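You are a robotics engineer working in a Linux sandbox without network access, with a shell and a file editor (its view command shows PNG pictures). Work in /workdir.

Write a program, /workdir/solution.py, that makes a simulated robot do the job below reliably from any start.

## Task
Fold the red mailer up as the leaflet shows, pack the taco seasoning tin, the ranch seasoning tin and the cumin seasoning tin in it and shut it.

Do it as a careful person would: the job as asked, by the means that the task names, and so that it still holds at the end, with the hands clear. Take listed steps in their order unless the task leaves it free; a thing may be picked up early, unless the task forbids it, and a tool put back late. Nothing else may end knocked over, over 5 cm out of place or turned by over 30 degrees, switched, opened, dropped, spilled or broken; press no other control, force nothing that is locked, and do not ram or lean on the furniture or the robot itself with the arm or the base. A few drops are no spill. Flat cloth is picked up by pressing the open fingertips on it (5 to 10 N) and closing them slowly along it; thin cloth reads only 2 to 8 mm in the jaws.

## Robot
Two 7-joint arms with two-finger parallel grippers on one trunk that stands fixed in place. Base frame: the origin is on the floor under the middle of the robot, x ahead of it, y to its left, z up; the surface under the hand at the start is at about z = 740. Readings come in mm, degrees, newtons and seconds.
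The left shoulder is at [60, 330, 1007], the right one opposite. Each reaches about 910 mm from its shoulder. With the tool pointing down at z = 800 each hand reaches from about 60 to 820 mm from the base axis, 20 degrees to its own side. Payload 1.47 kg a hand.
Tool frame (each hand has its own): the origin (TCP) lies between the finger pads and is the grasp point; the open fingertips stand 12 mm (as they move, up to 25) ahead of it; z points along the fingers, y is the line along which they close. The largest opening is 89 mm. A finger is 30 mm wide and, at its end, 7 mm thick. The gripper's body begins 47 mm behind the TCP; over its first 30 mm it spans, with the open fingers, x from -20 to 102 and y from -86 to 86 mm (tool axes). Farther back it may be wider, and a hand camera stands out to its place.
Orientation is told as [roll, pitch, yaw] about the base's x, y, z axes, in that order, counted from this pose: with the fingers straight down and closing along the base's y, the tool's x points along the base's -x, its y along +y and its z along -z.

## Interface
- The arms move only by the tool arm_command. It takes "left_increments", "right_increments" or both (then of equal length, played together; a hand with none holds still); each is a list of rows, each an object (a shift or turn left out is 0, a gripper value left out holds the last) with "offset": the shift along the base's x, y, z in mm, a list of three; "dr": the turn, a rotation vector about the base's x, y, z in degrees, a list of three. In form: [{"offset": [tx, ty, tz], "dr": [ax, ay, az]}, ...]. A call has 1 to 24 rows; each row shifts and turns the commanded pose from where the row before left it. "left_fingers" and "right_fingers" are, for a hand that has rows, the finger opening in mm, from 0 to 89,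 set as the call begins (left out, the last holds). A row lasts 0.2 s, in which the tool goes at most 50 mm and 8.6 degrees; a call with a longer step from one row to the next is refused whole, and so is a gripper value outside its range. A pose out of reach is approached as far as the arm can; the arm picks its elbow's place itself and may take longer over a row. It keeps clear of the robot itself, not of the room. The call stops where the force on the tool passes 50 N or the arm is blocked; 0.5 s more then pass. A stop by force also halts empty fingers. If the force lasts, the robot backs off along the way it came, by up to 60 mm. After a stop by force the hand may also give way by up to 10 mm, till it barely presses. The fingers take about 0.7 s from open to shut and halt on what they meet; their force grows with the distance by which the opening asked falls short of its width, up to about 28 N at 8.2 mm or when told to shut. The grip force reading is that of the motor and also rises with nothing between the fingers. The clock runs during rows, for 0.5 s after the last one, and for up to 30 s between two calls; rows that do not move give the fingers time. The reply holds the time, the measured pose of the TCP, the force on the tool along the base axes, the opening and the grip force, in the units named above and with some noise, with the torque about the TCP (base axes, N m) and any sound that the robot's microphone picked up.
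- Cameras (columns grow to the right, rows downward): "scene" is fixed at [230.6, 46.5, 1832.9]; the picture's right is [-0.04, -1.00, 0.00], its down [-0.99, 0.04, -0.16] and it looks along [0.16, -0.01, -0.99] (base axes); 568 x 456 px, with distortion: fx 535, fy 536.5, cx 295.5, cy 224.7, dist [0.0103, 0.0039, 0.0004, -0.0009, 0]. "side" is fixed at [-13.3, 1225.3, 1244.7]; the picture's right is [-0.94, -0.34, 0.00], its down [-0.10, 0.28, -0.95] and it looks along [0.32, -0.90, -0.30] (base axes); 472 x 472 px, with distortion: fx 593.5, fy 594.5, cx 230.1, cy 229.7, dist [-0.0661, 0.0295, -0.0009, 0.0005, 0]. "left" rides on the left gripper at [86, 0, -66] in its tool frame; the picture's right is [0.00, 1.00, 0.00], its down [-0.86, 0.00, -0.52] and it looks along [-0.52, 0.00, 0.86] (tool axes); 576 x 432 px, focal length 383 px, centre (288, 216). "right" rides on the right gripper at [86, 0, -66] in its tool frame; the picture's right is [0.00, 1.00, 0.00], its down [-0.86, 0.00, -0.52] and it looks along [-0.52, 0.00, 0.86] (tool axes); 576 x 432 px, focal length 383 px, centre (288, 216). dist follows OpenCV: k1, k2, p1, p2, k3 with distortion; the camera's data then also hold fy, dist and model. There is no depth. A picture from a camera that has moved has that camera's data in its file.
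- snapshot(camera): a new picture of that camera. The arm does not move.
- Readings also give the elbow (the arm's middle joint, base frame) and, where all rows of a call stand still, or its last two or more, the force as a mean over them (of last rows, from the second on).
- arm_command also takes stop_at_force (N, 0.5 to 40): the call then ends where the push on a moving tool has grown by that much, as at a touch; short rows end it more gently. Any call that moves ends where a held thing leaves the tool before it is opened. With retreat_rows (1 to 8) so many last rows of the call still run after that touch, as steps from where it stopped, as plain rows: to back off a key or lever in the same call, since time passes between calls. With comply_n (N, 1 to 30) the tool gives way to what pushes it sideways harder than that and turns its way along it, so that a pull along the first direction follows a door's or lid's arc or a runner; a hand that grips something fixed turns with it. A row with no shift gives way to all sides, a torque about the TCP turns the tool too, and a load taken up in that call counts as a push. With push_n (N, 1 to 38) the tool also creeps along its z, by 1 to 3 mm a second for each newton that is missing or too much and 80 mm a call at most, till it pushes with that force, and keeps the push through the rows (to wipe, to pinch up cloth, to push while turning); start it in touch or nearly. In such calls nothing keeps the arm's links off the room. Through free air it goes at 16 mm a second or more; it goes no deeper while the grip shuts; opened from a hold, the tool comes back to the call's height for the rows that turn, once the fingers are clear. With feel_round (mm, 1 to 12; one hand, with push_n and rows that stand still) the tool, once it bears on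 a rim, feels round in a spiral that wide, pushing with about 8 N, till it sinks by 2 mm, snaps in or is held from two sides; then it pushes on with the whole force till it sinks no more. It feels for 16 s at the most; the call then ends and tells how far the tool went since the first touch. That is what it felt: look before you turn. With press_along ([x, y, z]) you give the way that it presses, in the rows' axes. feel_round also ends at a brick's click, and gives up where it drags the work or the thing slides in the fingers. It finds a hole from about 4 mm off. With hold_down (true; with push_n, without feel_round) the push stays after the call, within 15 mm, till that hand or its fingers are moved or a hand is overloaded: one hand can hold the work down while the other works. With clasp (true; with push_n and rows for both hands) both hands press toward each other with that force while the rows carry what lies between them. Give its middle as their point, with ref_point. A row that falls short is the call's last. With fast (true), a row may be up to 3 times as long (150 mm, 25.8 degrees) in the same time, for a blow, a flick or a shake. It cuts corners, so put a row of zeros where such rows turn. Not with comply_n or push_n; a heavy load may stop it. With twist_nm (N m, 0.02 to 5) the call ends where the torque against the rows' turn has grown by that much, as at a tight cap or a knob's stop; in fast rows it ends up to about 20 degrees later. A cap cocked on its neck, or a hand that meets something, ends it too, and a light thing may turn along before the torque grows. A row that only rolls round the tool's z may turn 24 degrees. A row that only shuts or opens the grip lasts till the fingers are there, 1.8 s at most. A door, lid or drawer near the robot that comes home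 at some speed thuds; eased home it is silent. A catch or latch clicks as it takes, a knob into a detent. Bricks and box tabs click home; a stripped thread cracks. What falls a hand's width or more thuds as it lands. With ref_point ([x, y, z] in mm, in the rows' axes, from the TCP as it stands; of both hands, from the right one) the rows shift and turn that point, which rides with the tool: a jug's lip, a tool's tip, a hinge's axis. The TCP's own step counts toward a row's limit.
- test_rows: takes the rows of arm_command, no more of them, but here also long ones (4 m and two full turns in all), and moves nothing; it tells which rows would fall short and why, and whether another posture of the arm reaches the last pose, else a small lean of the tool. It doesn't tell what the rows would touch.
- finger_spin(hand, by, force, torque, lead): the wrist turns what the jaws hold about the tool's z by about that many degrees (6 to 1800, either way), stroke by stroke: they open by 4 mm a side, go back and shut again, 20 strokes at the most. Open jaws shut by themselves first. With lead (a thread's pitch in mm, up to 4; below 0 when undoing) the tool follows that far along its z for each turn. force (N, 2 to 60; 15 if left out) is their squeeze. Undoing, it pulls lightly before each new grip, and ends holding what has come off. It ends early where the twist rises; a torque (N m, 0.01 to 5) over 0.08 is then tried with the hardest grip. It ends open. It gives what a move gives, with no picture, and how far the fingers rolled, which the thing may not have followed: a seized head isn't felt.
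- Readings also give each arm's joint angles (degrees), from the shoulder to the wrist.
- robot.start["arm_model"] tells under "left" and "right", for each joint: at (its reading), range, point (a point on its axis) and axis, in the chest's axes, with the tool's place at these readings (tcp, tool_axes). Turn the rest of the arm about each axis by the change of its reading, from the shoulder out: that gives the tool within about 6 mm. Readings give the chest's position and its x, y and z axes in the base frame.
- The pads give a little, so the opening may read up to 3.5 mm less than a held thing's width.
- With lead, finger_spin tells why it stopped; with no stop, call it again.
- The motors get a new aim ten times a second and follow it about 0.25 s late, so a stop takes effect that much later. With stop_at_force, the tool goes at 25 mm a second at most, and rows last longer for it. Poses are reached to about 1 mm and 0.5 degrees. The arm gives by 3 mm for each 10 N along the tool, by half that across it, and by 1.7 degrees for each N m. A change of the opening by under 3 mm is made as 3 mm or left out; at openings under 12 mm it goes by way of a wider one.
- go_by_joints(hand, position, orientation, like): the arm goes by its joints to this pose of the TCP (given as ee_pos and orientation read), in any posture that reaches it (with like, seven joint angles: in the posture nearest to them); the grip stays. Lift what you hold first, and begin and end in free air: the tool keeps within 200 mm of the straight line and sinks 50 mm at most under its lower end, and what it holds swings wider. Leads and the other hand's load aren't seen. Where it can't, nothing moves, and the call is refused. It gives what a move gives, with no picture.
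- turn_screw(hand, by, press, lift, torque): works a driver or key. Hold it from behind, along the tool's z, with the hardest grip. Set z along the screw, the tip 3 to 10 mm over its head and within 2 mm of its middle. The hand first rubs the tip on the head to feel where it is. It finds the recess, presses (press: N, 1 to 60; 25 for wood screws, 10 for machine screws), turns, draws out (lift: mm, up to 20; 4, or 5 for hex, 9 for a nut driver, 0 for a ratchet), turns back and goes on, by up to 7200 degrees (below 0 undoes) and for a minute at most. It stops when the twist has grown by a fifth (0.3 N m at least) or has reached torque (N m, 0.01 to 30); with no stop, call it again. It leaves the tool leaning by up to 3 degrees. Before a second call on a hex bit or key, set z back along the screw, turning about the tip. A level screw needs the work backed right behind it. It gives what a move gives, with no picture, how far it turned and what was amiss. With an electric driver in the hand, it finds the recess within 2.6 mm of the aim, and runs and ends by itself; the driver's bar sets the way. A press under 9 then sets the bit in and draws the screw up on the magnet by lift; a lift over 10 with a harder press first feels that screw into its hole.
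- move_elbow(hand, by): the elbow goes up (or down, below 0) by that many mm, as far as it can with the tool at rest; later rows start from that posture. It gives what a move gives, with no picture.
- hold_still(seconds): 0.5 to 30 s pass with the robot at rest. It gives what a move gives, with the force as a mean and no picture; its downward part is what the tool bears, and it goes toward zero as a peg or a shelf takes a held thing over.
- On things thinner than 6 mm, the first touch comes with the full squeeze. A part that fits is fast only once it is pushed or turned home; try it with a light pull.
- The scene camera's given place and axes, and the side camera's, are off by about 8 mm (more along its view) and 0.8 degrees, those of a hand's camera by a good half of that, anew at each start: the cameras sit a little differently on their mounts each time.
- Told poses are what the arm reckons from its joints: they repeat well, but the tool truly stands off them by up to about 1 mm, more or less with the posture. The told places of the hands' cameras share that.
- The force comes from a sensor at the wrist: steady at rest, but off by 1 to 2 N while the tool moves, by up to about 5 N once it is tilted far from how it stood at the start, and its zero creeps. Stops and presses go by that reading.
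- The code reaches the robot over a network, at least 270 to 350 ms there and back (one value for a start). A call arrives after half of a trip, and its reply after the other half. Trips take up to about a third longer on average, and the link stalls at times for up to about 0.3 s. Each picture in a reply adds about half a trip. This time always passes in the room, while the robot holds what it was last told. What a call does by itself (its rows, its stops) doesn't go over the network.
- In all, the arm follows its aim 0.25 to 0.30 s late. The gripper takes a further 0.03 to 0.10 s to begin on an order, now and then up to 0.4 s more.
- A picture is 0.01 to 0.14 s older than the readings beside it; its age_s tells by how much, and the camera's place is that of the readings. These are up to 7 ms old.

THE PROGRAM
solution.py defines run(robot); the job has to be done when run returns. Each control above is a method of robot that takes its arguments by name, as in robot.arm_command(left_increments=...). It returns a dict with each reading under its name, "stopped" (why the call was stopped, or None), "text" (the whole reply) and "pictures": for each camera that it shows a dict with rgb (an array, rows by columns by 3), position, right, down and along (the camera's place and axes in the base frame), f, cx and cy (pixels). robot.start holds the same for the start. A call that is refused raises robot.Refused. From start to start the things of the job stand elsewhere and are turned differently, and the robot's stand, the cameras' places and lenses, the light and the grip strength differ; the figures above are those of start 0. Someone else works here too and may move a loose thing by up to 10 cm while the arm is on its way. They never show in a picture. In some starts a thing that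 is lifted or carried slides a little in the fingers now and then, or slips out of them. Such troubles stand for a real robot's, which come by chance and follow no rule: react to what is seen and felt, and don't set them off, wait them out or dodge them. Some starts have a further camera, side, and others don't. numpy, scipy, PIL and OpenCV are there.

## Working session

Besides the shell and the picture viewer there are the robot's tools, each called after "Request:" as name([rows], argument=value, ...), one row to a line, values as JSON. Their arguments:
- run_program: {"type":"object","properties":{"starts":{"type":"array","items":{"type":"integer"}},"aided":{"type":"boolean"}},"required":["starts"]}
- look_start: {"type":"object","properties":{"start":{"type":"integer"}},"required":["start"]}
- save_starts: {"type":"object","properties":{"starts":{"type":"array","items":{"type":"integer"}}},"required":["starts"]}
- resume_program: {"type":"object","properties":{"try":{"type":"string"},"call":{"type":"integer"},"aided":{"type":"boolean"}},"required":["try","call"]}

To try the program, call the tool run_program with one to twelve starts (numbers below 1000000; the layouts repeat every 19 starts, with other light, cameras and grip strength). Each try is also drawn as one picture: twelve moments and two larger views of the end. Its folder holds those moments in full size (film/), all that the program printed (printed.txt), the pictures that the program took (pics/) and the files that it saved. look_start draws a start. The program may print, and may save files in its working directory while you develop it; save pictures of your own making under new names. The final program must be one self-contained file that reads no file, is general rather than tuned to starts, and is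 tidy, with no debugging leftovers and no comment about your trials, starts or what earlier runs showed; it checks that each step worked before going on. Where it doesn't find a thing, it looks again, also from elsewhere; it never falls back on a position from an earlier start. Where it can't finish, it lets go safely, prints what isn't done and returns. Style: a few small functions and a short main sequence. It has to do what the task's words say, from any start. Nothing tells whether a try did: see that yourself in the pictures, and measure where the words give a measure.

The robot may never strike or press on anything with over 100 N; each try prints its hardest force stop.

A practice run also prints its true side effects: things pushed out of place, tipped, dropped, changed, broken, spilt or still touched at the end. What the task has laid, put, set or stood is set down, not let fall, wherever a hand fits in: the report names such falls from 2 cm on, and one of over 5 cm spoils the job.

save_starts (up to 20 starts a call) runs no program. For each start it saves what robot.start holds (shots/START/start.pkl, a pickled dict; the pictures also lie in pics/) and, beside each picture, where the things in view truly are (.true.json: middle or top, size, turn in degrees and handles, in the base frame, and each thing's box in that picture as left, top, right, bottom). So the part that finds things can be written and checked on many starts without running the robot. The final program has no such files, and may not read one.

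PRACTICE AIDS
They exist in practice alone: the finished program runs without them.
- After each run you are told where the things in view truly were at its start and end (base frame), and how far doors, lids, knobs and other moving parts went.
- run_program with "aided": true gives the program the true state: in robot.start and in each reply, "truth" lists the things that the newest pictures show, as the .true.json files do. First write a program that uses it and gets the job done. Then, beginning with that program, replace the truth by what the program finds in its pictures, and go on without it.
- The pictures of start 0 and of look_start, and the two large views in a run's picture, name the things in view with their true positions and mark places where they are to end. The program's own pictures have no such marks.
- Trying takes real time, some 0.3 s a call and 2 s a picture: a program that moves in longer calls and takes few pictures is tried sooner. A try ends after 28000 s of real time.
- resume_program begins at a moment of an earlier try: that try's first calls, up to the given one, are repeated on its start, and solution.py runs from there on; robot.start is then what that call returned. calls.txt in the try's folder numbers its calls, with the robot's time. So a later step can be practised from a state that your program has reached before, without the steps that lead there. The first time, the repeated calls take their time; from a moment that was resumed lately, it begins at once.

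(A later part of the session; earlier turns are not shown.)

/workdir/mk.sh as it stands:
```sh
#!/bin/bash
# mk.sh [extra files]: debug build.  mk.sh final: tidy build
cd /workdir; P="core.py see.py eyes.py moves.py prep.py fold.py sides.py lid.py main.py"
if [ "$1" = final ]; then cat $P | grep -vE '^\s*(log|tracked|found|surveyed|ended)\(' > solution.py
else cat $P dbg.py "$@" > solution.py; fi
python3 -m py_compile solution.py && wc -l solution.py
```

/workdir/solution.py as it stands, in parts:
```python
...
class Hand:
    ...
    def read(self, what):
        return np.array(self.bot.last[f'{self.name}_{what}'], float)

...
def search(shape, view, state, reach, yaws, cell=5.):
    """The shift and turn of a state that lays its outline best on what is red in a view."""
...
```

Request:
resume_program(try="051_start33", call=145, aided=true)

```text
start 33: the program ran to its end; ended at 528 s after 117 calls; force stops 0; side effects: kit box is still touched; kit box right front ear is still touched; kit box right back ear is still touched; kit box right side is still touched; picture: runs/052_start33/film.png
truly, at the start (base frame, mm): red mailer middle [385.0, 10.0, 741.0], turned -88.0 degrees; taco seasoning tin middle [709.0, 197.0, 757.0], turned -174.0 degrees; red mailer inside top [389.0, 11.0, 743.0], turned -88.0 degrees; ranch seasoning tin middle [582.0, 234.0, 757.0], turned 3.0 degrees; cumin seasoning tin middle [635.0, -228.0, 757.0], turned 145.0 degrees; red mailer right back ear middle [482.0, -113.0, 741.0], turned to 0.0 degrees (shut 90.0, open 0.0); red mailer right outer wall middle [391.0, -124.0, 741.0], turned to 0.0 degrees (shut 90.0, open 0.0); red mailer right wall top middle [392.0, -159.0, 741.0], turned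 to 0.0 degrees (shut 90.0, open 0.0); red mailer right inner wall middle [394.0, -194.0, 741.0], turned to 0.0 degrees (shut 90.0, open 0.0); red mailer left inner wall middle [377.0, 214.0, 741.0], turned to 0.0 degrees (shut 90.0, open 0.0); red mailer left wall top middle [378.0, 180.0, 741.0], turned to 0.0 degrees (shut 90.0, open 0.0); red mailer right lid wing middle [575.0, -97.0, 741.0], turned to 0.0 degrees (shut 90.0, open 0.0); red mailer right front ear middle [299.0, -121.0, 741.0], turned to -0.0 degrees (shut 90.0, open 0.0); red mailer left back ear middle [472.0, 141.0, 741.0], turned to 0.0 degrees (shut 90.0, open 0.0); red mailer left outer wall middle [380.0, 145.0, 741.0], turned to 0.0 degrees (shut 90.0, open 0.0); red mailer back wall middle [478.0, 14.0, 741.0], turned to -0.0 degrees (shut 90.0, open 0.0)
truly, at the end (base frame, mm): red mailer middle [446.0, -9.0, 742.0], turned -89.0 degrees; taco seasoning tin middle [464.0, 429.0, 757.0], turned -150.0 degrees; red mailer inside top [450.0, -9.0, 743.0], turned -89.0 degrees; ranch seasoning tin middle [560.0, 429.0, 757.0], turned 26.0 degrees; cumin seasoning tin middle [635.0, -228.0, 757.0], turned 145.0 degrees; red mailer left wall top middle [444.0, 91.0, 805.0], turned to 82.2 degrees (shut 90.0, open 0.0); red mailer left inner wall middle [444.0, 87.0, 774.0], turned to 97.1 degrees (shut 90.0, open 0.0); red mailer left outer wall middle [444.0, 94.0, 773.0], turned to 89.6 degrees (shut 90.0, open 0.0); red mailer right back ear middle [483.0, -108.0, 772.0], turned to 90.5 degrees (shut 90.0, open 0.0); red mailer right front ear middle [414.0, -109.0, 772.0], turned to 90.5 degrees (shut 90.0, open 0.0); red mailer left back ear middle [478.0, 92.0, 772.0], turned to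 89.5 degrees (shut 90.0, open 0.0); red mailer left front ear middle [409.0, 90.0, 772.0], turned to 89.5 degrees (shut 90.0, open 0.0); red mailer right outer wall middle [449.0, -144.0, 742.0], turned to 0.1 degrees (shut 90.0, open 0.0); red mailer right wall top middle [450.0, -179.0, 742.0], turned to 0.2 degrees (shut 90.0, open 0.0); red mailer left lid wing middle [522.0, 108.0, 863.0], turned to 0.1 degrees (shut 90.0, open 0.0); red mailer right inner wall middle [451.0, -213.0, 742.0], turned to -0.0 degrees (shut 90.0, open 0.0)
truly, parts that move: red mailer right back ear turns from 90 (shut) to 0 (open) degrees: 0 at the start, -8 to 155.6 on the way, 90.5 at the end; red mailer right outer wall turns from 90 (shut) to 0 (open) degrees: 0 at the start, -0.2 to 2.8 on the way, 0.1 at the end; red mailer right wall top turns from 90 (shut) to 0 (open) degrees: 0 at the start, 0 to 0.4 on the way, 0.2 at the end; red mailer right inner wall turns from 90 (shut) to 0 (open) degrees: 0 at the start, 0 to 0 on the way, -0 at the end; red mailer left inner wall turns from 90 (shut) to 0 (open) degrees: 0 at the start, 0 to 109 on the way, 97.1 at the end; red mailer left wall top turns from 90 (shut) to 0 (open) degrees: 0 at the start, -0.2 to 98.2 on the way, 82.2 at the end; red mailer right lid wing turns from 90 (shut) to 0 (open) degrees: 0 at the start, -1.4 to 0.1 on the way, -1.3 at the end; red mailer right front ear turns from 90 (shut) to 0 (open) degrees: -0 at the start, -0 to 169.8 on the way, 90.5 at the end
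look (449.3,-11.6,271.8) by (0.2,-0.1,0.2) len (1469,1469) left flap=19/18.5 err(0.7,3.3,0.8) BADPOSE
247 496s rising L(-130.0,-8.2,101.2)F(-1.3,-0.5,1.9) R(99.9,-0.6,2.7)F(2.0,0.0,18.2) Lbe=90 Lfe=92 Li=44 Lo=62 Lt=13 Rbe=90 Rfe=90 box(-0,-3)/-1
248 499s round L(-217.9,-8.6,13.3)F(0.0,0.0,0.0) R(99.9,-0.6,2.7)F(2.1,0.1,18.0) B=89 F=89 Li=22 Lo=28 Lt=1 Rbe=90 Rfe=90 Rw=-1 box(-0,-3)/-1
248 499s == lift_side True L(-217.9,-8.6,13.3)F(0.0,0.0,0.0) R(99.9,-0.6,2.7)F(2.1,0.1,18.0) B=89 F=89 Li=22 Lo=28 Lt=1 Rbe=90 Rfe=90 Rw=-1 box(-0,-3)/-1
249 503s up L(-117.0,-8.0,70.3)F(-0.8,0.7,0.8) R(100.0,-0.6,2.7)F(2.3,-0.2,19.3) Lbe=90 Lfe=92 Li=22 Lo=90 Lt=1 Rbe=90 Rfe=90 box(-0,-3)/-1
250 505s crease L(-98.6,-5.7,68.1)F(-11.8,-2.3,11.9) R(100.5,-0.6,2.7)F(2.9,0.5,18.4) Lbe=104 Lfe=103 Li=22 Lo=91 Lt=58 Rbe=91 Rfe=90 box(-0,-3)/-1
251 506s crease L(-98.1,-5.3,67.7)F(-15.8,-4.5,17.4) R(100.7,-0.6,2.7)F(3.5,0.2,18.8) Lbe=110 Lfe=110 Li=22 Lo=91 Lt=60 Rbe=91 Rfe=90 box(1,-2)/-1
252 510s crease L(-87.8,-8.1,71.1)F(0.5,0.4,2.9) R(100.1,-0.6,2.7)F(3.2,-0.1,19.4) Lbe=90 Lfe=92 Li=35 Lo=85 Lt=56 Rbe=91 Rfe=90 box(0,-3)/-1
252 510s == crease_top True L(-87.8,-8.1,71.1)F(0.5,0.4,2.9) R(100.1,-0.6,2.7)F(3.2,-0.1,19.4) Lbe=90 Lfe=92 Li=35 Lo=85 Lt=56 Rbe=91 Rfe=90 box(0,-3)/-1
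253 513s roll 76.0 L(-94.1,-7.8,54.6)F(1.0,0.5,1.9) R(100.0,-0.6,2.7)F(3.2,-0.1,19.5) Lbe=90 Lfe=92 Li=42 Lo=86 Lt=69 Rbe=91 Rfe=90 box(0,-4)/-1
254 515s roll 52.5 L(-88.4,-8.0,38.6)F(1.0,-0.6,2.2) R(100.0,-0.6,2.7)F(2.9,-0.2,18.3) F=89 Lbe=90 Lfe=90 Li=44 Lo=87 Lt=85 Rbe=91 Rfe=90 box(-1,-4)/-1
255 518s roll 39.7 L(-93.7,-8.2,10.9)F(1.5,-0.2,1.7) R(99.9,-0.6,2.7)F(3.0,0.0,19.5) F=89 Lbe=90 Lfe=90 Li=59 Lo=89 Lt=98 Rbe=91 Rfe=90 box(-1,-4)/-1
256 519s roll 27.9 L(-93.3,-8.3,10.2)F(6.4,-0.8,0.3) R(98.3,-0.6,2.8)F(0.0,0.7,17.4) F=89 Lbe=90 Lfe=90 Li=64 Lo=89 Lt=98 Rbe=91 Rfe=90 box(-2,-4)/-1
257 521s roll 9.7 L(-103.0,-8.5,10.9)F(-3.8,-2.1,5.4) R(97.8,-0.7,2.9)F(-0.4,0.2,17.8) F=89 Lbe=90 Lfe=90 Li=109 Lo=90 Lt=71 Rbe=91 Rfe=90 box(-3,-3)/-1
   TEXT 258 heard: click, click
258 524s roll 15.1 L(-99.1,8.0,15.6)F(-0.3,-0.1,4.2) R(100.1,-0.6,2.9)F(-1.0,1.1,16.4) B=89 Lbe=90 Lfe=90 Li=97 Lo=90 Lt=82 Rbe=91 Rfe=90 box(-1,-3)/-1
259 526s == lock_side True L(-99.8,0.2,30.6)F(0.0,0.0,0.0) R(100.2,-0.7,2.9)F(-0.5,0.1,18.5) Lbe=90 Lfe=90 Li=97 Lo=90 Lt=82 Rbe=90 Rfe=90 box(-1,-3)/-1
262 526s end L(-99.8,0.2,30.6)F(0.0,0.0,0.0) R(100.2,-0.7,2.9)F(-0.5,0.1,18.5) Lbe=90 Lfe=90 Li=97 Lo=90 Lt=82 Rbe=90 Rfe=90 box(-1,-3)/-1
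```

```bash
cd /workdir; grep -v TEXT runs/052_start33/printed.txt | grep -E "look|==|stands|shut|FAIL" | head -32 | cut -c1-200
```

```text
148   look (446.5,-9.3,270.6) by (-0.0,-0.1,-0.0) len (1546,1547,1185,1186) front=95/91.8 back=81/80.8 err(-0.7,1.5,0.6)
stands False
151   look (446.4,-9.3,270.5) by (-0.1,-0.1,-0.0) len (1535) err(-0.7,1.4,0.5)
162   look (445.7,-9.5,270.4) by (0.2,-0.7,-0.1) len (2645,2645,1991,1991,2645) front=61/None back=81/None err(-0.5,0.7,0.4)
164 332s shut 2.7 R(69.3,-59.4,27.9)F(0.8,0.7,4.6) L(-338.7,-62.4,259.6)F(-0.4,-0.1,-0.1) B=77 F=89 Lbe=66 Lfe=84 box(2,1)/1
168   look (449.3,-10.5,271.9) by (1.0,4.0,1.5) len (1794) err(0.5,3.3,0.9) BADPOSE
168 334s == grip_front True R(66.6,-61.5,27.9)F(-0.7,0.7,3.6) L(-341.5,-64.1,310.0)F(0.0,0.0,0.0) B=77 F=89 Lbe=66 Lfe=84 box(-2,-2)/1
174 357s == fold_ears True L(-149.9,-9.9,30.5)F(0.0,0.0,0.0) R(66.5,-61.6,27.8)F(-0.2,0.6,4.9) F=90 Lbe=68 Lfe=92 box(-2,-2)/1
179 371s shut 3.1 L(-100.6,5.2,30.1)F(-0.7,0.2,0.3) R(66.5,-61.6,27.8)F(-0.8,0.5,4.8) B=66 F=90 Lbe=91 Lfe=91 box(-1,-2)/1
189 389s == pull_ears_down True L(-99.2,2.9,4.1)F(0.5,-0.4,17.0) R(215.0,-49.8,114.4)F(0.0,0.0,0.0) B=92 F=92 Lbe=91 Lfe=91 box(-0,-2)/-0
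192   look (447.0,-11.1,270.2) by (-1.1,-0.5,-0.2) len (1533,1200,1395,1062) front=97/92.2 back=93/92.2 err(-0.9,1.0,0.2)
199 413s == fold_ears True R(151.2,-10.2,30.5)F(0.0,0.0,0.0) L(-99.7,3.7,4.0)F(-1.5,0.4,17.4) Lbe=90 Lfe=90 Rbe=82 Rfe=96 Rw=-1 box(-0,2)/1
206   look (449.7,-11.3,271.3) by (1.6,2.6,1.1) len (1240,1240) lid=-13/-14.2 err(0.3,1.7,0.3)
206 429s == lean_lid True R(50.3,-2.7,100.6)F(0.0,0.0,0.0) L(-99.7,2.5,4.1)F(-0.4,2.0,15.2) B=92 F=92 Lbe=90 Lfe=90 Lid=-14 Rbe=82 Rfe=96 Rw=-1 box(-0,-2)/-0
218   look (448.7,-11.0,271.1) by (1.1,0.1,-0.1) len (1250,948) back=90/88.8 err(0.0,2.7,0.1) BADPOSE
221 454s shut 3.1 R(99.7,0.5,2.9)F(0.1,-0.6,3.8) L(-101.0,2.0,7.0)F(0.1,-0.5,2.9) B=89 Lbe=89 Lfe=89 Rbe=91 Rfe=90 box(-1,-3)/-0
228   look (448.9,-10.6,271.6) by (-0.2,0.2,0.5) len (1001) front=84/None back=90/89.2 err(0.7,2.9,0.6) BADPOSE
228 459s == stand_walls True R(100.2,-0.3,2.8)F(0.7,-0.9,18.7) L(-100.7,2.7,6.7)F(-0.2,0.0,1.7) B=89 Lbe=90 Lfe=89 Rbe=91 Rfe=90 box(-1,-3)/-1
232 471s == finish_ear True L(-72.4,8.5,85.4)F(0.0,0.0,0.0) R(100.1,-0.3,2.8)F(0.8,-1.1,18.5) B=89 F=89 Lbe=90 Lfe=92 Lid=-14 Rbe=90 Rfe=90 box(-1,-3)/-1
236   look (449.3,-10.7,271.6) by (0.1,0.3,0.0) len (1493) err(0.7,3.3,0.6) BADPOSE
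245   look (449.3,-11.6,271.8) by (0.2,-0.1,0.2) len (1469,1469) left flap=19/18.5 err(0.7,3.3,0.8) BADPOSE
248 499s == lift_side True L(-217.9,-8.6,13.3)F(0.0,0.0,0.0) R(99.9,-0.6,2.7)F(2.1,0.1,18.0) B=89 F=89 Li=22 Lo=28 Lt=1 Rbe=90 Rfe=90 Rw=-1 box(-0,-3)/-1
252 510s == crease_top True L(-87.8,-8.1,71.1)F(0.5,0.4,2.9) R(100.1,-0.6,2.7)F(3.2,-0.1,19.4) Lbe=90 Lfe=92 Li=35 Lo=85 Lt=56 Rbe=91 Rfe=90 box(0,-3)/-1
259 526s == lock_side True L(-99.8,0.2,30.6)F(0.0,0.0,0.0) R(100.2,-0.7,2.9)F(-0.5,0.1,18.5) Lbe=90 Lfe=90 Li=97 Lo=90 Lt=82 Rbe=90 Rfe=90 box(-1,-3)/-1
```

```bash
cd /workdir; cat prep.py
```

```text
# ---------------------------------------------------------------- the tins

def find_tin(bot, name, views):
    """Note where a tin stands. If the views don't show it well, look from elsewhere."""
    for az in (0, -50, 215, 120, None):
        share, xy = max(spot_tin(view, name, bot.edge) for view in views)
        if share > .6:
            bot.tins[name] = vec(*xy)
            found(bot, name, share)
            return
        if az is not None:
            park(*bot.hands, az=az)
            views = bot.eyes.views()
    raise Failed(f'the {name} tin was not found')


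def room(bot, name, points):
    """How far the points are from the other tins."""
    return cdist(points, [xy for other, xy in bot.tins.items() if other != name]).min()


def reach(hand, xy, z, lean, swing=50):
    """A pose over xy with the camera turned toward the robot and the hand leaning that way, clear of the lid."""
    az = heading(hand.shoulder[:2] - xy) - swing * hand.side
    return np.r_[xy, TABLE + z, az, lean * cs(az)]


def astride_tin(hand, name, xy, lean):
    poses = [reach(hand, xy, 16, lean, swing) for swing in (50, 80, 110, 140)]
    return max(poses, key=lambda q: min(52, room(hand.bot, name, xy + np.outer([-42, 42], cs(q[3] + 90)))))


def round_mailer(hand, q, z, lean):
    """The way to q at a height, out along the hand's own side of the mailer."""
    place = hand.bot.place.seen_by(hand)
    corners = [place.point(np.maximum(place.local(p[:3]), (300, -999, 0))) for p in (hand.aim, q)]
    return [at_least(hand.aim, z), *[reach(hand, p[:2], z, lean) for p in corners], at_least(q, z)]


def lower(hand, q):
    """Go down to q, gently. Returns by how much the hand fell short of it."""
    try:
        hand.go(q, mm=5, rest=1, stop_at_force=14)
    except Stopped as why:
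        if 'held thing' in str(why):
            raise
    return hand.tip()[2] - q[2]


def pick_up(bot, name):
    """Take a tin with the hand on its side. Returns that hand and its lean."""
    for _ in range(5):
        hand = bot.left if bot.tins[name][1] > 0 else bot.right
        lean = np.interp(norm(hand.shoulder[:2] - bot.tins[name]), [690, 760], [12, 22])
        park(hand.other)
        hand.free(*round_mailer(hand, astride_tin(hand, name, bot.tins[name], lean), 110, lean), opening=76)
        find_tin(bot, name, [bot.eyes.view(hand.name)])
        if norm(hand.aim[:2] - bot.tins[name]) > 25:
            continue
        grasp = astride_tin(hand, name, bot.tins[name], lean)
        hand.free(at_least(grasp, 60), at_least(grasp, 44))
        if lower(hand, grasp) < 6:
            hand.go(grasp, opening=0, rest=3)
            log('tin %.1f' % hand.width(), hand)
            if 38 < hand.width() < 50:
                hand.carrying = True
                return hand, lean
        hand.free(hand.here(), hand.here(), at_least(hand.here(), 110), opening=76)
    raise Failed(f'the {name} tin could not be picked up')


def set_down(hand, q, opening):
    hand.free(raised(q, 12))
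    short = lower(hand, q)
    log('tin down %.1f' % hand.width(), hand)
    if short > 15:
        raise Stopped('something is in the way of the tin')
    hand.go(hand.here(), opening=opening, rest=2)


def to_the_side(hand, name, lean):
    bot, place = hand.bot, hand.bot.place.seen_by(hand)
    spots = [place.point((u, v, 0))[:2] for u, v in ((430, 20), (430, 115), (345, 235), (430, -60), (430, 210), (345, 330))]
    xy = max(spots, key=lambda xy: min(85, room(bot, name, [xy])) * clear_of_work(bot, xy))
    q = astride_tin(hand, name, xy, lean)
    hand.free(raised(hand.aim, 45), raised(q, 45))
    set_down(hand, raised(q, .5), 70)


def into_the_box(hand, name, lean):
    bot = hand.bot
    hand.free(*round_mailer(hand, reach(hand, hand.at((190, -20, 0))[:2], 98, lean), 61, lean))
    look(hand)
    spot = max(((-36, 26, 19.5), (36, 26, 19.5), (0, -19, 19.5)), key=lambda p: min(54, room(bot, name, [bot.box.point(p)[:2]])))
    q = hand.at(np.multiply(spot, (hand.side, 1, 1)), 270, (0, -lean))
    hand.free(at_least(q, 98))
    if hand.width() < 30:
        raise Stopped('the tin has left the fingers')
    set_down(hand, q, 55)


def in_the_box(bot, xy):
    return (np.abs(bot.box.local(np.r_[xy, TABLE])[:2]) < (95, 60)).all()


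def move_tin(bot, name, carry, arrived):
    """Carry a tin till it is seen to have arrived; one that slips out is looked for and taken again."""
    for _ in range(5):
        if arrived(bot, bot.tins[name]):
            return
        hand, lean = pick_up(bot, name)
        try:
            carry(hand, name, lean)
        except Stopped as why:
            print(f'{name} tin: {why}')
            bot.wait(.5)
            if hand.width() > 30:
                raise
        hand.carrying = False
        hand.free(at_least(hand.aim, 135), opening=max(55, hand.opening))
        find_tin(bot, name, [bot.eyes.view(hand.name)])
    raise Failed(f'the {name} tin did not get to its place')


# ---------------------------------------------------------------- finding the things and making room

MIDDLE = vec(0, 53, 0)          # of the flat blank


def survey(bot):
    """Find the blank, the table's edge and the tins. Views of the blank from all round give the cameras' errors."""
    eyes = bot.eyes
    for _ in range(3):
        park(*bot.hands, az=225)
        views = eyes.views()
        first = eyes.find_blank(views[:1])
        above = Frame(*np.clip(first.point(MIDDLE)[:2] if first else (450, 0), (400, -60), (500, 60)), -90)
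        for way in ([((130, -90, 170), 250)], [((200, 0, 200), 160), ((130, 110, 170), 70)]):
            bot.free({hand: [above.seen_by(hand).pose(*place) for place in way] for hand in bot.hands})
            views += [eyes.view(hand.name) for hand in bot.hands]
        park(*bot.hands)
        views = eyes.views() + views
        last = eyes.find_blank(views[:1])
        if first and last and norm(first.point(MIDDLE) - last.point(MIDDLE)) < 8 and abs(wrap(first.yaw - last.yaw)) < 2:
            bot.box = eyes.find_blank(views, calibrate=True)
            break
    if not bot.box:
        raise Failed('the blank was not found')
    bot.edge = table_edge(views, bot.box.origin[0] - 60)
    bot.place = Frame(min(bot.edge + 165, 445), 0, -90)
    surveyed(bot, views)
    for name in TINS:
        find_tin(bot, name, views)


def between(a, b, share):
    yaw = a.yaw + share * wrap(b.yaw - a.yaw)
    return Frame(*(a.point(MIDDLE) * (1 - share) + b.point(MIDDLE) * share - turn(Z, yaw) @ MIDDLE)[:2], yaw)


def next_stop(bot, box):
    """Where the next pull is to take the blank. Wide turns are made where there is most room."""
    angle, pivot = wrap(bot.place.yaw - box.yaw), vec(np.clip(bot.edge + 218, 432, 500), 0, TABLE)
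    if abs(angle) < 45:
        return bot.place
    yaw = box.yaw + 45 * np.sign(angle) * (norm(box.point(MIDDLE) - pivot) < 40)
    return Frame(*(pivot - turn(Z, yaw) @ MIDDLE)[:2], yaw)


def clear_of_work(bot, xy):
    """Is a tin at xy out of the way of the blank and of the hands that fold it, and within easy reach?"""
    box, swept = bot.box, []
    for _ in range(60):
        swept.append(box.point(bot.eyes.shape.edges[::6, 0])[:, :2])
        box = between(box, next_stop(bot, box), .25)
    u, v = abs(xy[1]), xy[0] - bot.place.origin[0]
    beside = (u > 400 or v > 185) and (u > 205 or v > 350)
    return beside and np.hypot(u - 330, xy[0] - 60) < 690 and cdist([xy], np.concatenate(swept)).min() > 55


def drag(bot, goal):
    """Pull the flat blank along under the fingertips of both hands. They slip a little, so they go a little farther."""
    box = bot.box
    angle = wrap(goal.yaw - box.yaw)

    def spot(hand, share):
        az = -90 * hand.side + angle * (share - .5)
        return np.r_[between(box, goal, share).point((0, 25, 0)) + np.r_[130 * cs(az), 0], az + 30 * hand.side, 9 * cs(az)]
    bot.free({h: [at_least(h.aim, 50), raised(spot(h, 0), 50)] for h in bot.hands}, opening=0, rest=2)
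    look(bot.right)
    if norm(bot.box.origin - box.origin) > 15 or abs(wrap(bot.box.yaw - box.yaw)) > 8:
        return
    bot.free({h: [raised(spot(h, 0), 10.5)] for h in bot.hands})
    shares = steps(0, 1.2, 1 / max(abs(angle) / 4, norm(goal.origin - box.origin) / 12, 2))
    try:
        press(bot.hands, 6)
        bot.go({h: [h.aim + spot(h, share) - spot(h, 0) for share in shares] for h in bot.hands}, rest=1)
    except Stopped as why:
        print(f'drag: {why}')
    let_up(bot.hands, 50)
    look(bot.right)


def lay_out(bot):
    """Lay the blank square in front of the robot, its lid away from it."""
    for _ in range(16):
        if norm(bot.box.origin - bot.place.origin) < 15 and abs(wrap(bot.box.yaw - bot.place.yaw)) < 3.5:
            return
        drag(bot, next_stop(bot, bot.box))
    raise Failed('the blank could not be laid square')
```

```bash
cd /workdir; cat sides.py lid.py
```

```text
# ---------------------------------------------------------------- side walls
# Each side is an outer wall, a narrow top and a flap, which rolls over the ears and clicks into the floor.

def corner(hand, u, z, lean=0):
    """The pose that puts the inner corner of the shut fingers at u, z."""
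    return hand.at((u, -8, z), 180, (lean, 0), (-PAD, 0, 0))


def peel_flap(hand, newton=10):
    """Lift the flap's edge off the table by friction, so that a finger can get under it."""
    bot = hand.bot
    settle(hand.other, 20)
    hand.free(at_least(hand.aim, 90), hand.at((262, -8, 90), 180), opening=0)
    look(hand)
    if bite(hand, corner(hand, 235, 0), -hand.box.axes @ X, newton) is not None:
        bot.follow()
        bot.box = bot.box.shifted(hand.box.axes @ X * np.clip(hand.box.local(hand.tip())[0] - PAD - 234.3, -3, 3))
        ahead, _, up = (hand.aim - corner(hand, 235, 0))[:3] @ hand.box.axes

        def edge(a):
            c, s = cs(a)
            return corner(hand, 170 + (65 + ahead) * c, (65 - newton / STIFF * min(1, a / 45)) * s + up * c)
        hand.go(*map(edge, np.r_[steps(0, 12, 3), steps(12, 44, 4), steps(44, 56, 6)]), rest=1)
        log('peeled', hand, hand.other)
    hand.free(corner(hand, 222, 62), corner(hand, 246, 45, 10), corner(hand, 246, 11, 18), mm=25)
    bot.follow()
    felt = bot.box
    lifted = look(hand, flap=21) > 9
    bot.box = felt
    return bool(lifted)


def lift_side(hand):
    """Get under the flap and swing the whole side up, so that the outer wall stays off the table."""
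    def arc(a):
        (c, s), r = cs(a), np.interp(a, [28, 90], [114, 100])
        return corner(hand, 103.3 + r * c, HINGE + r * s, np.interp(a, [28, 50, 80, 95], [45, 32, 10, 0]))
    if not peel_flap(hand):
        return False
    scoop = (228, 12, 20), (223, 19, 30), (219, 28, 38), (213, 41, 45), (204, 56, 45)
    hand.go(*[corner(hand, *place) for place in scoop], mm=10)
    hand.go(*map(arc, steps(28, 84, 7)), rest=1)
    log('rising', hand, hand.other)
    hand.free(*map(arc, steps(84, 42, 14)), corner(hand, 215, 50, 38), corner(hand, 205, 23, 37), mm=28)
    log('round', hand, hand.other)


def crease_top(hand):
    """Stand the outer wall against the ears and bend its top over them."""
    settle(hand.other, 20)
    hand.bot.follow()
    if hand.aim[2] > TABLE + 100:
        hand.free(hand.at((250, -8, 120), 180), corner(hand, 246, 45, 20), corner(hand, 205, 23, 37), opening=0)
    way = (174, 30, 38), (168, 41, 36), (157, 55, 32), (141, 67, 28), (122, 75, 25), (103, 76.5, 25)
    hand.go(*[corner(hand, *place) for place in way], mm=12)
    log('up', hand, hand.other)
    hand.bot.follow()
    hand.go(corner(hand, 88, 76, 28), hand.at((93, -8, 63.5), 180, (30, 0)), mm=5, rest=1)
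    log('crease', hand, hand.other)
    if norm(hand.load()) < 20:
        hand.go(hand.at((91, -8, 61), 180, (30, 0)), mm=3, rest=1)
    log('crease', hand, hand.other)
    hand.bot.follow()
    way = (97, 68, 180, 15), (94, 70, 180, 0), (90, 70, 225, 0), (88, 70, 270, 0)
    hand.go(*[hand.at((u, -8, z), az, (lean, 0)) for u, z, az, lean in way], mm=5, rest=1)
    log('crease', hand, hand.other)


def astride(hand, u, z, lean=0):
    return hand.at((u, -8, z), 270, (0, lean))


def work(hand, opening, *way):
    """A move in touch with the side wall, which may end early where that resists."""
    try:
        hand.go(*way, opening=opening, mm=8, rest=3 if opening < 12 else 1)
    except Stopped as why:
        print(f'side wall: {why}')
        settle(hand.other, 20)
    log('roll %.1f' % hand.width(), hand, hand.other)


def roll_flap(hand):
    """Come down astride the wall and close the fingers by stages, which rolls the flap down inside it."""
    hand.bot.follow()
    if hand.aim[2] > TABLE + 100:
        hand.free(astride(hand, 114, 130), astride(hand, 114, 38), opening=89)
        first = 89, [(100, 40), (66, 54)]
    else:
        first = 76, [(88, 73), (92, 74), (95, 74), (95, 74), (95, 54)]
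    for opening, way in (first, (52, [(83, 54), (83, 46), (89, 38)]), (40, [(89, 38), (91, 28), (94, 24), (94, 10)]),
                         (26, [(94, 10), (97, 10)]), (0, [(100, 10)])):
        work(hand, opening, *[astride(hand, *place) for place in way])
    for lean in (-12, 8):
        if hand.width() > 12:
            work(hand, 0, astride(hand, 100, 11, lean))


def click_flap(hand):
    """Bear on the wall's top with the palm, and squeeze, till both tabs have clicked into the floor."""
    bot = hand.bot
    bot.follow()
    work(hand, 15, hand.aim, hand.aim, *[hand.at((99.5, 8, z), 270, (0, -27)) for z in (22, 14)])
    for newton in (21, 23, 27, 31):
        for _ in range(5):
            miss = newton - hand.load()[2]
            if miss < 3 or bot.clicks >= 2:
                break
            work(hand, 15, moved(hand.aim, bearing(hand, min(miss, 12)) * ([1, 1, 1] if hand.load()[2] > 6 else Z)))
        if bot.clicks < 2:
            work(hand, 0, hand.aim)
            work(hand, 15, hand.aim)
    hand.free(hand.here(), hand.at((100, 0, 30), 270), opening=22)


def lock_side(hand):
    hand.bot.clicks = 0
    roll_flap(hand)
    click_flap(hand)
    if hand.bot.clicks < 2:
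        let_go(hand)
        return False
    hand.bot.eyes.expect(hand, front=90, back=90, wall=90, top=90, flap=90)
    hand.bot.eyes.slack.update(front=.5, back=.5)


def clamp_side(hand):
    """Take over the hold, astride the locked wall."""
    hand.bot.follow()
    hand.free(*[hand.at((100, 0, z), 270) for z in (hand.aim[2] - TABLE, 7)], opening=22)
    hand.go(hand.at((100, 0, 1.5), 270), opening=18, mm=2, rest=2)
    if not shut_on_card(hand, 6, 13):
        let_go(hand)
        return False
    settle(hand, 20)
    look(hand)


def fold_side(hand):
    insist(finish_ear, hand)
    insist(lift_side, hand)
    insist(crease_top, hand)
    insist(lock_side, hand)


# ---------------------------------------------------------------- the lid
# Its angle counts from upright toward shut, the tuck flap's from in line with the lid.

def on_lid(lid, s, off=0, tuck=0, r=0):
    """The v, z of a point s along the lid and r along the tuck flap, off their outer side."""
    (c, sn), (c2, sn2) = cs(lid), cs(lid + tuck)
    return vec(HALF_V - s * sn - r * sn2 + off * c2, HINGE + WALL + s * c + r * c2 + off * sn2)


def tuck_pose(hand, lid, tuck, r=10):
    return hand.at((20, *on_lid(lid, LID, 0, tuck, r)), 180, (0, -lid - tuck))


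def pinch_tuck(hand):
    """Hold the lid upright by its tuck flap."""
    eyes = hand.bot.eyes
    hand.free(at_least(hand.aim, 270), hand.at((20, 80, 270), 180), opening=76)
    lid, = look(hand, lid=eyes.angles['lid'])
    hand.free(*[hand.at((20, on_lid(lid, 145)[0], z), 180) for z in (270, 200)])
    hand.free(tuck_pose(hand, 0, 0), opening=30)
    if not shut_on_card(hand):
        let_go(hand)
        return False
    hand.anchor = hand.tip()
    eyes.expect(hand, lid=-4)
    look(hand)


def fold_wing(hand):
    """Sweep the wing round with one finger and pinch it flat on the lid."""
    def at(u, ahead):
        return hand.at((u, HALF_V + 18 - ahead, 140), 0, (50, 0))
    hand.free(hand.at((200, -20, 150), 0, (25, 0)), at(195, -32), at(136, -28), opening=36)
    hand.go(at(132, 0), at(126, 18), at(112, 28), at(92, 28), at(62, 28), at(62, 21), mm=12, rest=1)
    hand.go(hand.aim, opening=12, rest=4)
    log('wing pinched %.1f' % hand.width(), hand, hand.other)
    hand.free(at(62, 21), at(62, 28), at(100, 28), at(160, 28), hand.at((220, -20, 150), 0, (25, 0)), opening=36, mm=20)
    return confirm(hand, 20, wing=90)


def fingertip(hand, u, z):
    """Shut fingers that lean far out to their side, so that the other hand has room."""
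    return hand.at((u, -25, z), 90, (40, 0), (7, 0, 0))


def hold_side(hand):
    """Bear on the top of the side wall, unless the hand does so already."""
    if hand.anchor is None or hand.load()[2] < 8:
        hand.free(at_least(hand.aim, 110), fingertip(hand, 170, 110), fingertip(hand, 101.5, 85), fingertip(hand, 101.5, 71), opening=0)
        press([hand], 16)
        hand.anchor = hand.tip()


def fold_tuck(hand):
    if not hand.gripping:
        insist(pinch_tuck, hand)
    hold_side(hand.other)
    way = [tuck_pose(hand, *angles) for angles in ((-10, 20), (-20, 40), (-30, 60), (-38, 80), (-42, 93), (-46, 106))]
    hand.go(*way, mm=12, rest=2)
    log('tuck', hand, hand.other)
    hand.go(*[tuck_pose(hand, *angles) for angles in ((-38, 90), (-30, 72), (-22, 55))], mm=12)
    hand.free(hand.aim, tuck_pose(hand, -22, 55, 75), opening=30)


def tuck_in(hand, opening=74):
    """Bring the lid down with the rear finger, while the front one bends the tuck flap in behind the front wall."""
    def by_rear(lid, s, lean, off=HINGE):
        return hand.at((25, *(on_lid(lid, s, off) + opening / 2 * cs(-lean) * [-1, -1])), 0, (0, lean))

    def astride(lid, tuck, r):
        front = on_lid(lid, LID, HINGE, tuck, r)
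        along, across = (front - on_lid(lid, 0, HINGE)) @ turn(Z, lid + 90)[:2, :2]
        s = along - np.sqrt(opening ** 2 - across ** 2)
        return by_rear(lid, s, -heading(on_lid(lid, s, HINGE) - front))
    behind = by_rear(-25, 108, 0, 13)
    hand.free(at_least(hand.aim, 250), raised(behind, 85), behind, opening=opening)
    down = [by_rear(a, 108, np.interp(a, [-5, 25], [0, 25])) for a in (-20, -10, 0, 10, 20)]
    hand.go(*down, by_rear(30, 100, 25), by_rear(38, 90, 22), mm=10)
    for way in (((42, 58, 50), (43, 70, 48), (44, 82, 46), (45, 94, 44), (46, 100, 42), (48, 107, 40)), ((56, 107, 40), (64, 107, 39), (71, 106, 33))):
        hand.go(*[astride(*place) for place in way], mm=10, rest=1)
        log('lid', hand, hand.other)


def shut_lid(hand):
    """Once the tuck flap's end is inside, the other hand takes the lid over and presses it home."""
    bot, helper = hand.bot, hand.other
    hold_side(helper)
    tuck_in(hand)
    bot.follow()
    helper.free(helper.here(), raised(helper.here(), 5), fingertip(helper, 105, 128), fingertip(helper, 62, 126), mm=25)
    helper.go(fingertip(helper, 62, 96), mm=5, rest=1)
    log('taken', hand, helper)
    hand.free(hand.aim, hand.aim, raised(hand.aim, 80), hand.at((200, -20, 170)), opening=89, mm=20)
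    log('clear', hand, helper)
    helper.go(fingertip(helper, 62, 71), mm=4, rest=1)
    log('down', hand, helper)
    press([helper], 14)
    bot.wait(5)
    let_up([helper], 40)
    helper.free(helper.at((220, -20, 170)))
    return bool(look(hand, lid=90, tuck=90)[0] > 82)
```

```bash
cd /workdir; ./mk.sh final; python3 - <<'E'
import ast,re,collections
src=open('solution.py').read(); t=ast.parse(src)
names=collections.Counter(re.findall(r'[A-Za-z_]\w*',src))
print('once:',[n for n in {x.name for x in ast.walk(t) if isinstance(x,(ast.FunctionDef,ast.ClassDef))}|{x.id for x in ast.walk(t) if isinstance(x,ast.Name)} if names[n]==1])
for f in ast.walk(t):
    if isinstance(f,ast.FunctionDef):
        st={x.id for x in ast.walk(f) if isinstance(x,ast.Name) and isinstance(x.ctx,ast.Store)}|{a.arg for a in f.args.args}
        ld={x.id for x in ast.walk(f) if isinstance(x,ast.Name) and isinstance(x.ctx,ast.Load)}
        if st-ld-{'_','self'}: print(f.name,st-ld-{'_'})
print('longest line',max(map(len,src.splitlines())), sum(len(l)>130 for l in src.splitlines()))
print([l for l in src.splitlines() if re.search(r'truth|open\(|pickle|start \d|trial',l)])
E
```

```text
1419 solution.py
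once: ['Exception', 'list', 'tuple', 'run']
longest line 151 10
[]
```

Request:
run_program(starts=[38,39,40,41,42,43,44,45,46,47,48,49], aided=false)

```text
start 38: the program ran to its end; ended at 833 s after 411 calls; force stops 1, the hardest at 50 N; side effects: none; picture: runs/053_start38/film.png
truly, at the start (base frame, mm): red mailer middle [348.0, 26.0, 741.0], turned -111.0 degrees; taco seasoning tin middle [397.0, 313.0, 757.0], turned -162.0 degrees; red mailer inside top [352.0, 25.0, 743.0], turned -111.0 degrees; ranch seasoning tin middle [399.0, 408.0, 757.0], turned 171.0 degrees; cumin seasoning tin middle [370.0, -227.0, 757.0], turned -20.0 degrees; red mailer right back ear middle [388.0, -125.0, 741.0], turned to 0.0 degrees (shut 90.0, open 0.0); red mailer back wall middle [435.0, -7.0, 741.0], turned to -0.0 degrees (shut 90.0, open 0.0); red mailer right outer wall middle [300.0, -100.0, 741.0], turned to 0.0 degrees (shut 90.0, open 0.0); red mailer right wall top middle [287.0, -132.0, 741.0], turned to 0.0 degrees (shut 90.0, open 0.0); red mailer right lid wing middle [480.0, -148.0, 741.0], turned to 0.0 degrees (shut 90.0, open 0.0); red mailer lid middle [521.0, -40.0, 741.0], turned to -0.0 degrees (shut 90.0, open 0.0); red mailer right inner wall middle [275.0, -164.0, 741.0], turned to 0.0 degrees (shut 90.0, open 0.0); red mailer right front ear middle [217.0, -60.0, 741.0], turned to -0.0 degrees (shut 90.0, open 0.0); red mailer left inner wall middle [421.0, 217.0, 741.0], turned to 0.0 degrees (shut 90.0, open 0.0); red mailer front wall middle [262.0, 59.0, 741.0], turned to 0.0 degrees (shut 90.0, open 0.0); red mailer left back ear middle [479.0, 112.0, 741.0], turned to 0.0 degrees (shut 90.0, open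 0.0)
truly, at the end (base frame, mm): red mailer middle [356.0, -3.0, 741.0], turned -87.0 degrees; taco seasoning tin middle [385.0, 34.0, 760.0], turned 151.0 degrees; red mailer inside top [360.0, -3.0, 743.0], turned -87.0 degrees; ranch seasoning tin middle [388.0, -39.0, 760.0], turned 106.0 degrees; cumin seasoning tin middle [326.0, -7.0, 760.0], turned 15.0 degrees; red mailer right wall top middle [361.0, -103.0, 805.0], turned to 82.2 degrees (shut 90.0, open 0.0); red mailer left wall top middle [351.0, 97.0, 805.0], turned to 82.0 degrees (shut 90.0, open 0.0); red mailer right outer wall middle [361.0, -107.0, 773.0], turned to 89.6 degrees (shut 90.0, open 0.0); red mailer right inner wall middle [361.0, -100.0, 774.0], turned to 97.1 degrees (shut 90.0, open 0.0); red mailer right lid wing middle [361.0, -94.0, 779.0], turned to 92.0 degrees (shut 90.0, open 0.0); red mailer right back ear middle [394.0, -102.0, 771.0], turned to 89.6 degrees (shut 90.0, open 0.0); red mailer right front ear middle [327.0, -105.0, 772.0], turned to 89.5 degrees (shut 90.0, open 0.0); red mailer left outer wall middle [351.0, 100.0, 773.0], turned to 89.6 degrees (shut 90.0, open 0.0); red mailer left back ear middle [385.0, 98.0, 771.0], turned to 89.6 degrees (shut 90.0, open 0.0); red mailer left inner wall middle [351.0, 93.0, 774.0], turned to 97.3 degrees (shut 90.0, open 0.0); red mailer left lid wing middle [352.0, 88.0, 779.0], turned to 91.1 degrees (shut 90.0, open 0.0)
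truly, parts that move: red mailer right back ear turns from 90 (shut) to 0 (open) degrees: 0 at the start, -6.8 to 160.8 on the way, 89.6 at the end; red mailer back wall turns from 90 (shut) to 0 (open) degrees: -0 at the start, -0 to 139.1 on the way, 91 at the end; red mailer right outer wall turns from 90 (shut) to 0 (open) degrees: 0 at the start, -0.1 to 91.1 on the way, 89.6 at the end; red mailer right wall top turns from 90 (shut) to 0 (open) degrees: 0 at the start, 0 to 98.3 on the way, 82.2 at the end; red mailer right lid wing turns from 90 (shut) to 0 (open) degrees: 0 at the start, -1.4 to 170.1 on the way, 92 at the end; red mailer lid turns from 90 (shut) to 0 (open) degrees: -0 at the start, -40.5 to 91.2 on the way, 91.2 at the end; red mailer right inner wall turns from 90 (shut) to 0 (open) degrees: 0 at the start, 0 to 109.5 on the way, 97.1 at the end; red mailer right front ear turns from 90 (shut) to 0 (open) degrees: -0 at the start, -0 to 169.8 on the way, 89.5 at the end
crease_top: stopped in row 6 (right hand): the force on the tool passed its limit at 50 N (the readings are from after the stop); the commanded pose is now the measured one
The mailer is folded, packed and shut.

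start 39: the program ran to its end; ended at 552 s after 261 calls; force stops 2, the hardest at 50 N; side effects: none; picture: runs/053_start39/film.png
truly, at the start (base frame, mm): red mailer middle [394.0, 101.0, 741.0], turned -98.0 degrees; taco seasoning tin middle [573.0, 354.0, 757.0], turned 45.0 degrees; red mailer inside top [398.0, 100.0, 743.0], turned -98.0 degrees; ranch seasoning tin middle [733.0, 273.0, 757.0], turned 158.0 degrees; cumin seasoning tin middle [562.0, -131.0, 757.0], turned 103.0 degrees; red mailer right back ear middle [466.0, -39.0, 741.0], turned to 0.0 degrees (shut 90.0, open 0.0); red mailer right outer wall middle [374.0, -33.0, 741.0], turned to 0.0 degrees (shut 90.0, open 0.0); red mailer right wall top middle [369.0, -67.0, 741.0], turned to 0.0 degrees (shut 90.0, open 0.0); red mailer right lid wing middle [560.0, -41.0, 741.0], turned to 0.0 degrees (shut 90.0, open 0.0); red mailer right inner wall middle [364.0, -101.0, 741.0], turned to 0.0 degrees (shut 90.0, open 0.0); red mailer back wall middle [486.0, 87.0, 741.0], turned to -0.0 degrees (shut 90.0, open 0.0); red mailer lid middle [576.0, 74.0, 741.0], turned to -0.0 degrees (shut 90.0, open 0.0); red mailer right front ear middle [284.0, -12.0, 741.0], turned to -0.0 degrees (shut 90.0, open 0.0); red mailer left inner wall middle [424.0, 303.0, 741.0], turned to 0.0 degrees (shut 90.0, open 0.0); red mailer left wall top middle [419.0, 269.0, 741.0], turned to 0.0 degrees (shut 90.0, open 0.0); red mailer front wall middle [302.0, 114.0, 741.0], turned to 0.0 degrees (shut 90.0, open 0.0)
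truly, at the end (base frame, mm): red mailer middle [361.0, 4.0, 741.0], turned -123.0 degrees; taco seasoning tin middle [415.0, 429.0, 757.0], turned 56.0 degrees; red mailer inside top [365.0, 2.0, 743.0], turned -123.0 degrees; ranch seasoning tin middle [733.0, 273.0, 757.0], turned 158.0 degrees; cumin seasoning tin middle [416.0, -429.0, 757.0], turned 66.0 degrees; red mailer right lid wing middle [402.0, -159.0, 849.0], turned to 0.1 degrees (shut 90.0, open 0.0); red mailer tuck flap middle [510.0, -91.0, 914.0], turned to -31.7 degrees (shut 90.0, open 0.0); red mailer right back ear middle [357.0, -145.0, 768.0], turned to -0.9 degrees (shut 90.0, open 0.0); red mailer left front ear middle [375.0, 114.0, 780.0], turned to 89.0 degrees (shut 90.0, open 0.0); red mailer lid middle [464.0, -62.0, 849.0], turned to -0.3 degrees (shut 90.0, open 0.0); red mailer left inner wall middle [472.0, 176.0, 742.0], turned to 0.1 degrees (shut 90.0, open 0.0); red mailer left wall top middle [453.0, 147.0, 742.0], turned to -0.0 degrees (shut 90.0, open 0.0); red mailer right inner wall middle [251.0, -168.0, 742.0], turned to -0.0 degrees (shut 90.0, open 0.0); red mailer right wall top middle [270.0, -139.0, 742.0], turned to 0.2 degrees (shut 90.0, open 0.0); red mailer left outer wall middle [434.0, 118.0, 742.0], turned to 0.0 degrees (shut 90.0, open 0.0); red mailer right outer wall middle [289.0, -110.0, 742.0], turned to 0.1 degrees (shut 90.0, open 0.0)
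truly, parts that move: red mailer right back ear turns from 90 (shut) to 0 (open) degrees: 0 at the start, -1 to 0 on the way, -0.9 at the end; red mailer right outer wall turns from 90 (shut) to 0 (open) degrees: 0 at the start, 0 to 2.8 on the way, 0.1 at the end; red mailer right wall top turns from 90 (shut) to 0 (open) degrees: 0 at the start, 0 to 0.4 on the way, 0.2 at the end; red mailer right lid wing turns from 90 (shut) to 0 (open) degrees: 0 at the start, 0 to 0.1 on the way, 0.1 at the end; red mailer right inner wall turns from 90 (shut) to 0 (open) degrees: 0 at the start, 0 to 0 on the way, -0 at the end; red mailer back wall turns from 90 (shut) to 0 (open) degrees: -0 at the start, -0 to 93.3 on the way, 60.7 at the end; red mailer lid turns from 90 (shut) to 0 (open) degrees: -0 at the start, -0.3 to 7.5 on the way, -0.3 at the end; red mailer right front ear turns from 90 (shut) to 0 (open) degrees: -0 at the start, -0 to -0 on the way, 0 at the end
fold_front: stopped in row 13 (left hand): the force on the tool passed its limit at 50 N (the readings are from after the stop); the commanded pose is now the measured one
fold_back: stopped in row 5 (left hand): the force on the tool passed its limit at 50 N (the readings are from after the stop); the commanded pose is now the measured one
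grip_front: stopped in row 23 (right hand): the arm was blocked (forearm on something outside); the commanded pose is now the measured one
grip_front: stopped in row 14 (right hand): the arm was blocked (forearm on something outside); the commanded pose is now the measured one
grip_front: stopped in row 15 (right hand): the arm was blocked (forearm on something outside); the commanded pose is now the measured one
The mailer is not folded, packed or shut: grip_front did not work with the right hand

start 40: the program ran to its end; ended at 802 s after 412 calls; force stops 0; side effects: none; picture: runs/053_start40/film.png
truly, at the start (base frame, mm): red mailer middle [512.0, -2.0, 741.0], turned -111.0 degrees; taco seasoning tin middle [701.0, 188.0, 757.0], turned -115.0 degrees; red mailer inside top [516.0, -4.0, 743.0], turned -111.0 degrees; ranch seasoning tin middle [651.0, 357.0, 757.0], turned 38.0 degrees; cumin seasoning tin middle [817.0, -230.0, 757.0], turned -176.0 degrees; red mailer left front ear middle [473.0, 150.0, 741.0], turned to -0.0 degrees (shut 90.0, open 0.0); red mailer right inner wall middle [437.0, -192.0, 741.0], turned to 0.0 degrees (shut 90.0, open 0.0); red mailer right wall top middle [450.0, -160.0, 741.0], turned to 0.0 degrees (shut 90.0, open 0.0); red mailer right outer wall middle [462.0, -128.0, 741.0], turned to 0.0 degrees (shut 90.0, open 0.0); red mailer left wall top middle [574.0, 156.0, 741.0], turned to 0.0 degrees (shut 90.0, open 0.0); red mailer left inner wall middle [587.0, 188.0, 741.0], turned to 0.0 degrees (shut 90.0, open 0.0); red mailer right front ear middle [380.0, -87.0, 741.0], turned to -0.0 degrees (shut 90.0, open 0.0); red mailer left outer wall middle [561.0, 123.0, 741.0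], turned to 0.0 degrees (shut 90.0, open 0.0); red mailer right back ear middle [551.0, -154.0, 741.0], turned to 0.0 degrees (shut 90.0, open 0.0); red mailer front wall middle [426.0, 32.0, 741.0], turned to 0.0 degrees (shut 90.0, open 0.0); red mailer left back ear middle [644.0, 83.0, 741.0], turned to 0.0 degrees (shut 90.0, open 0.0)
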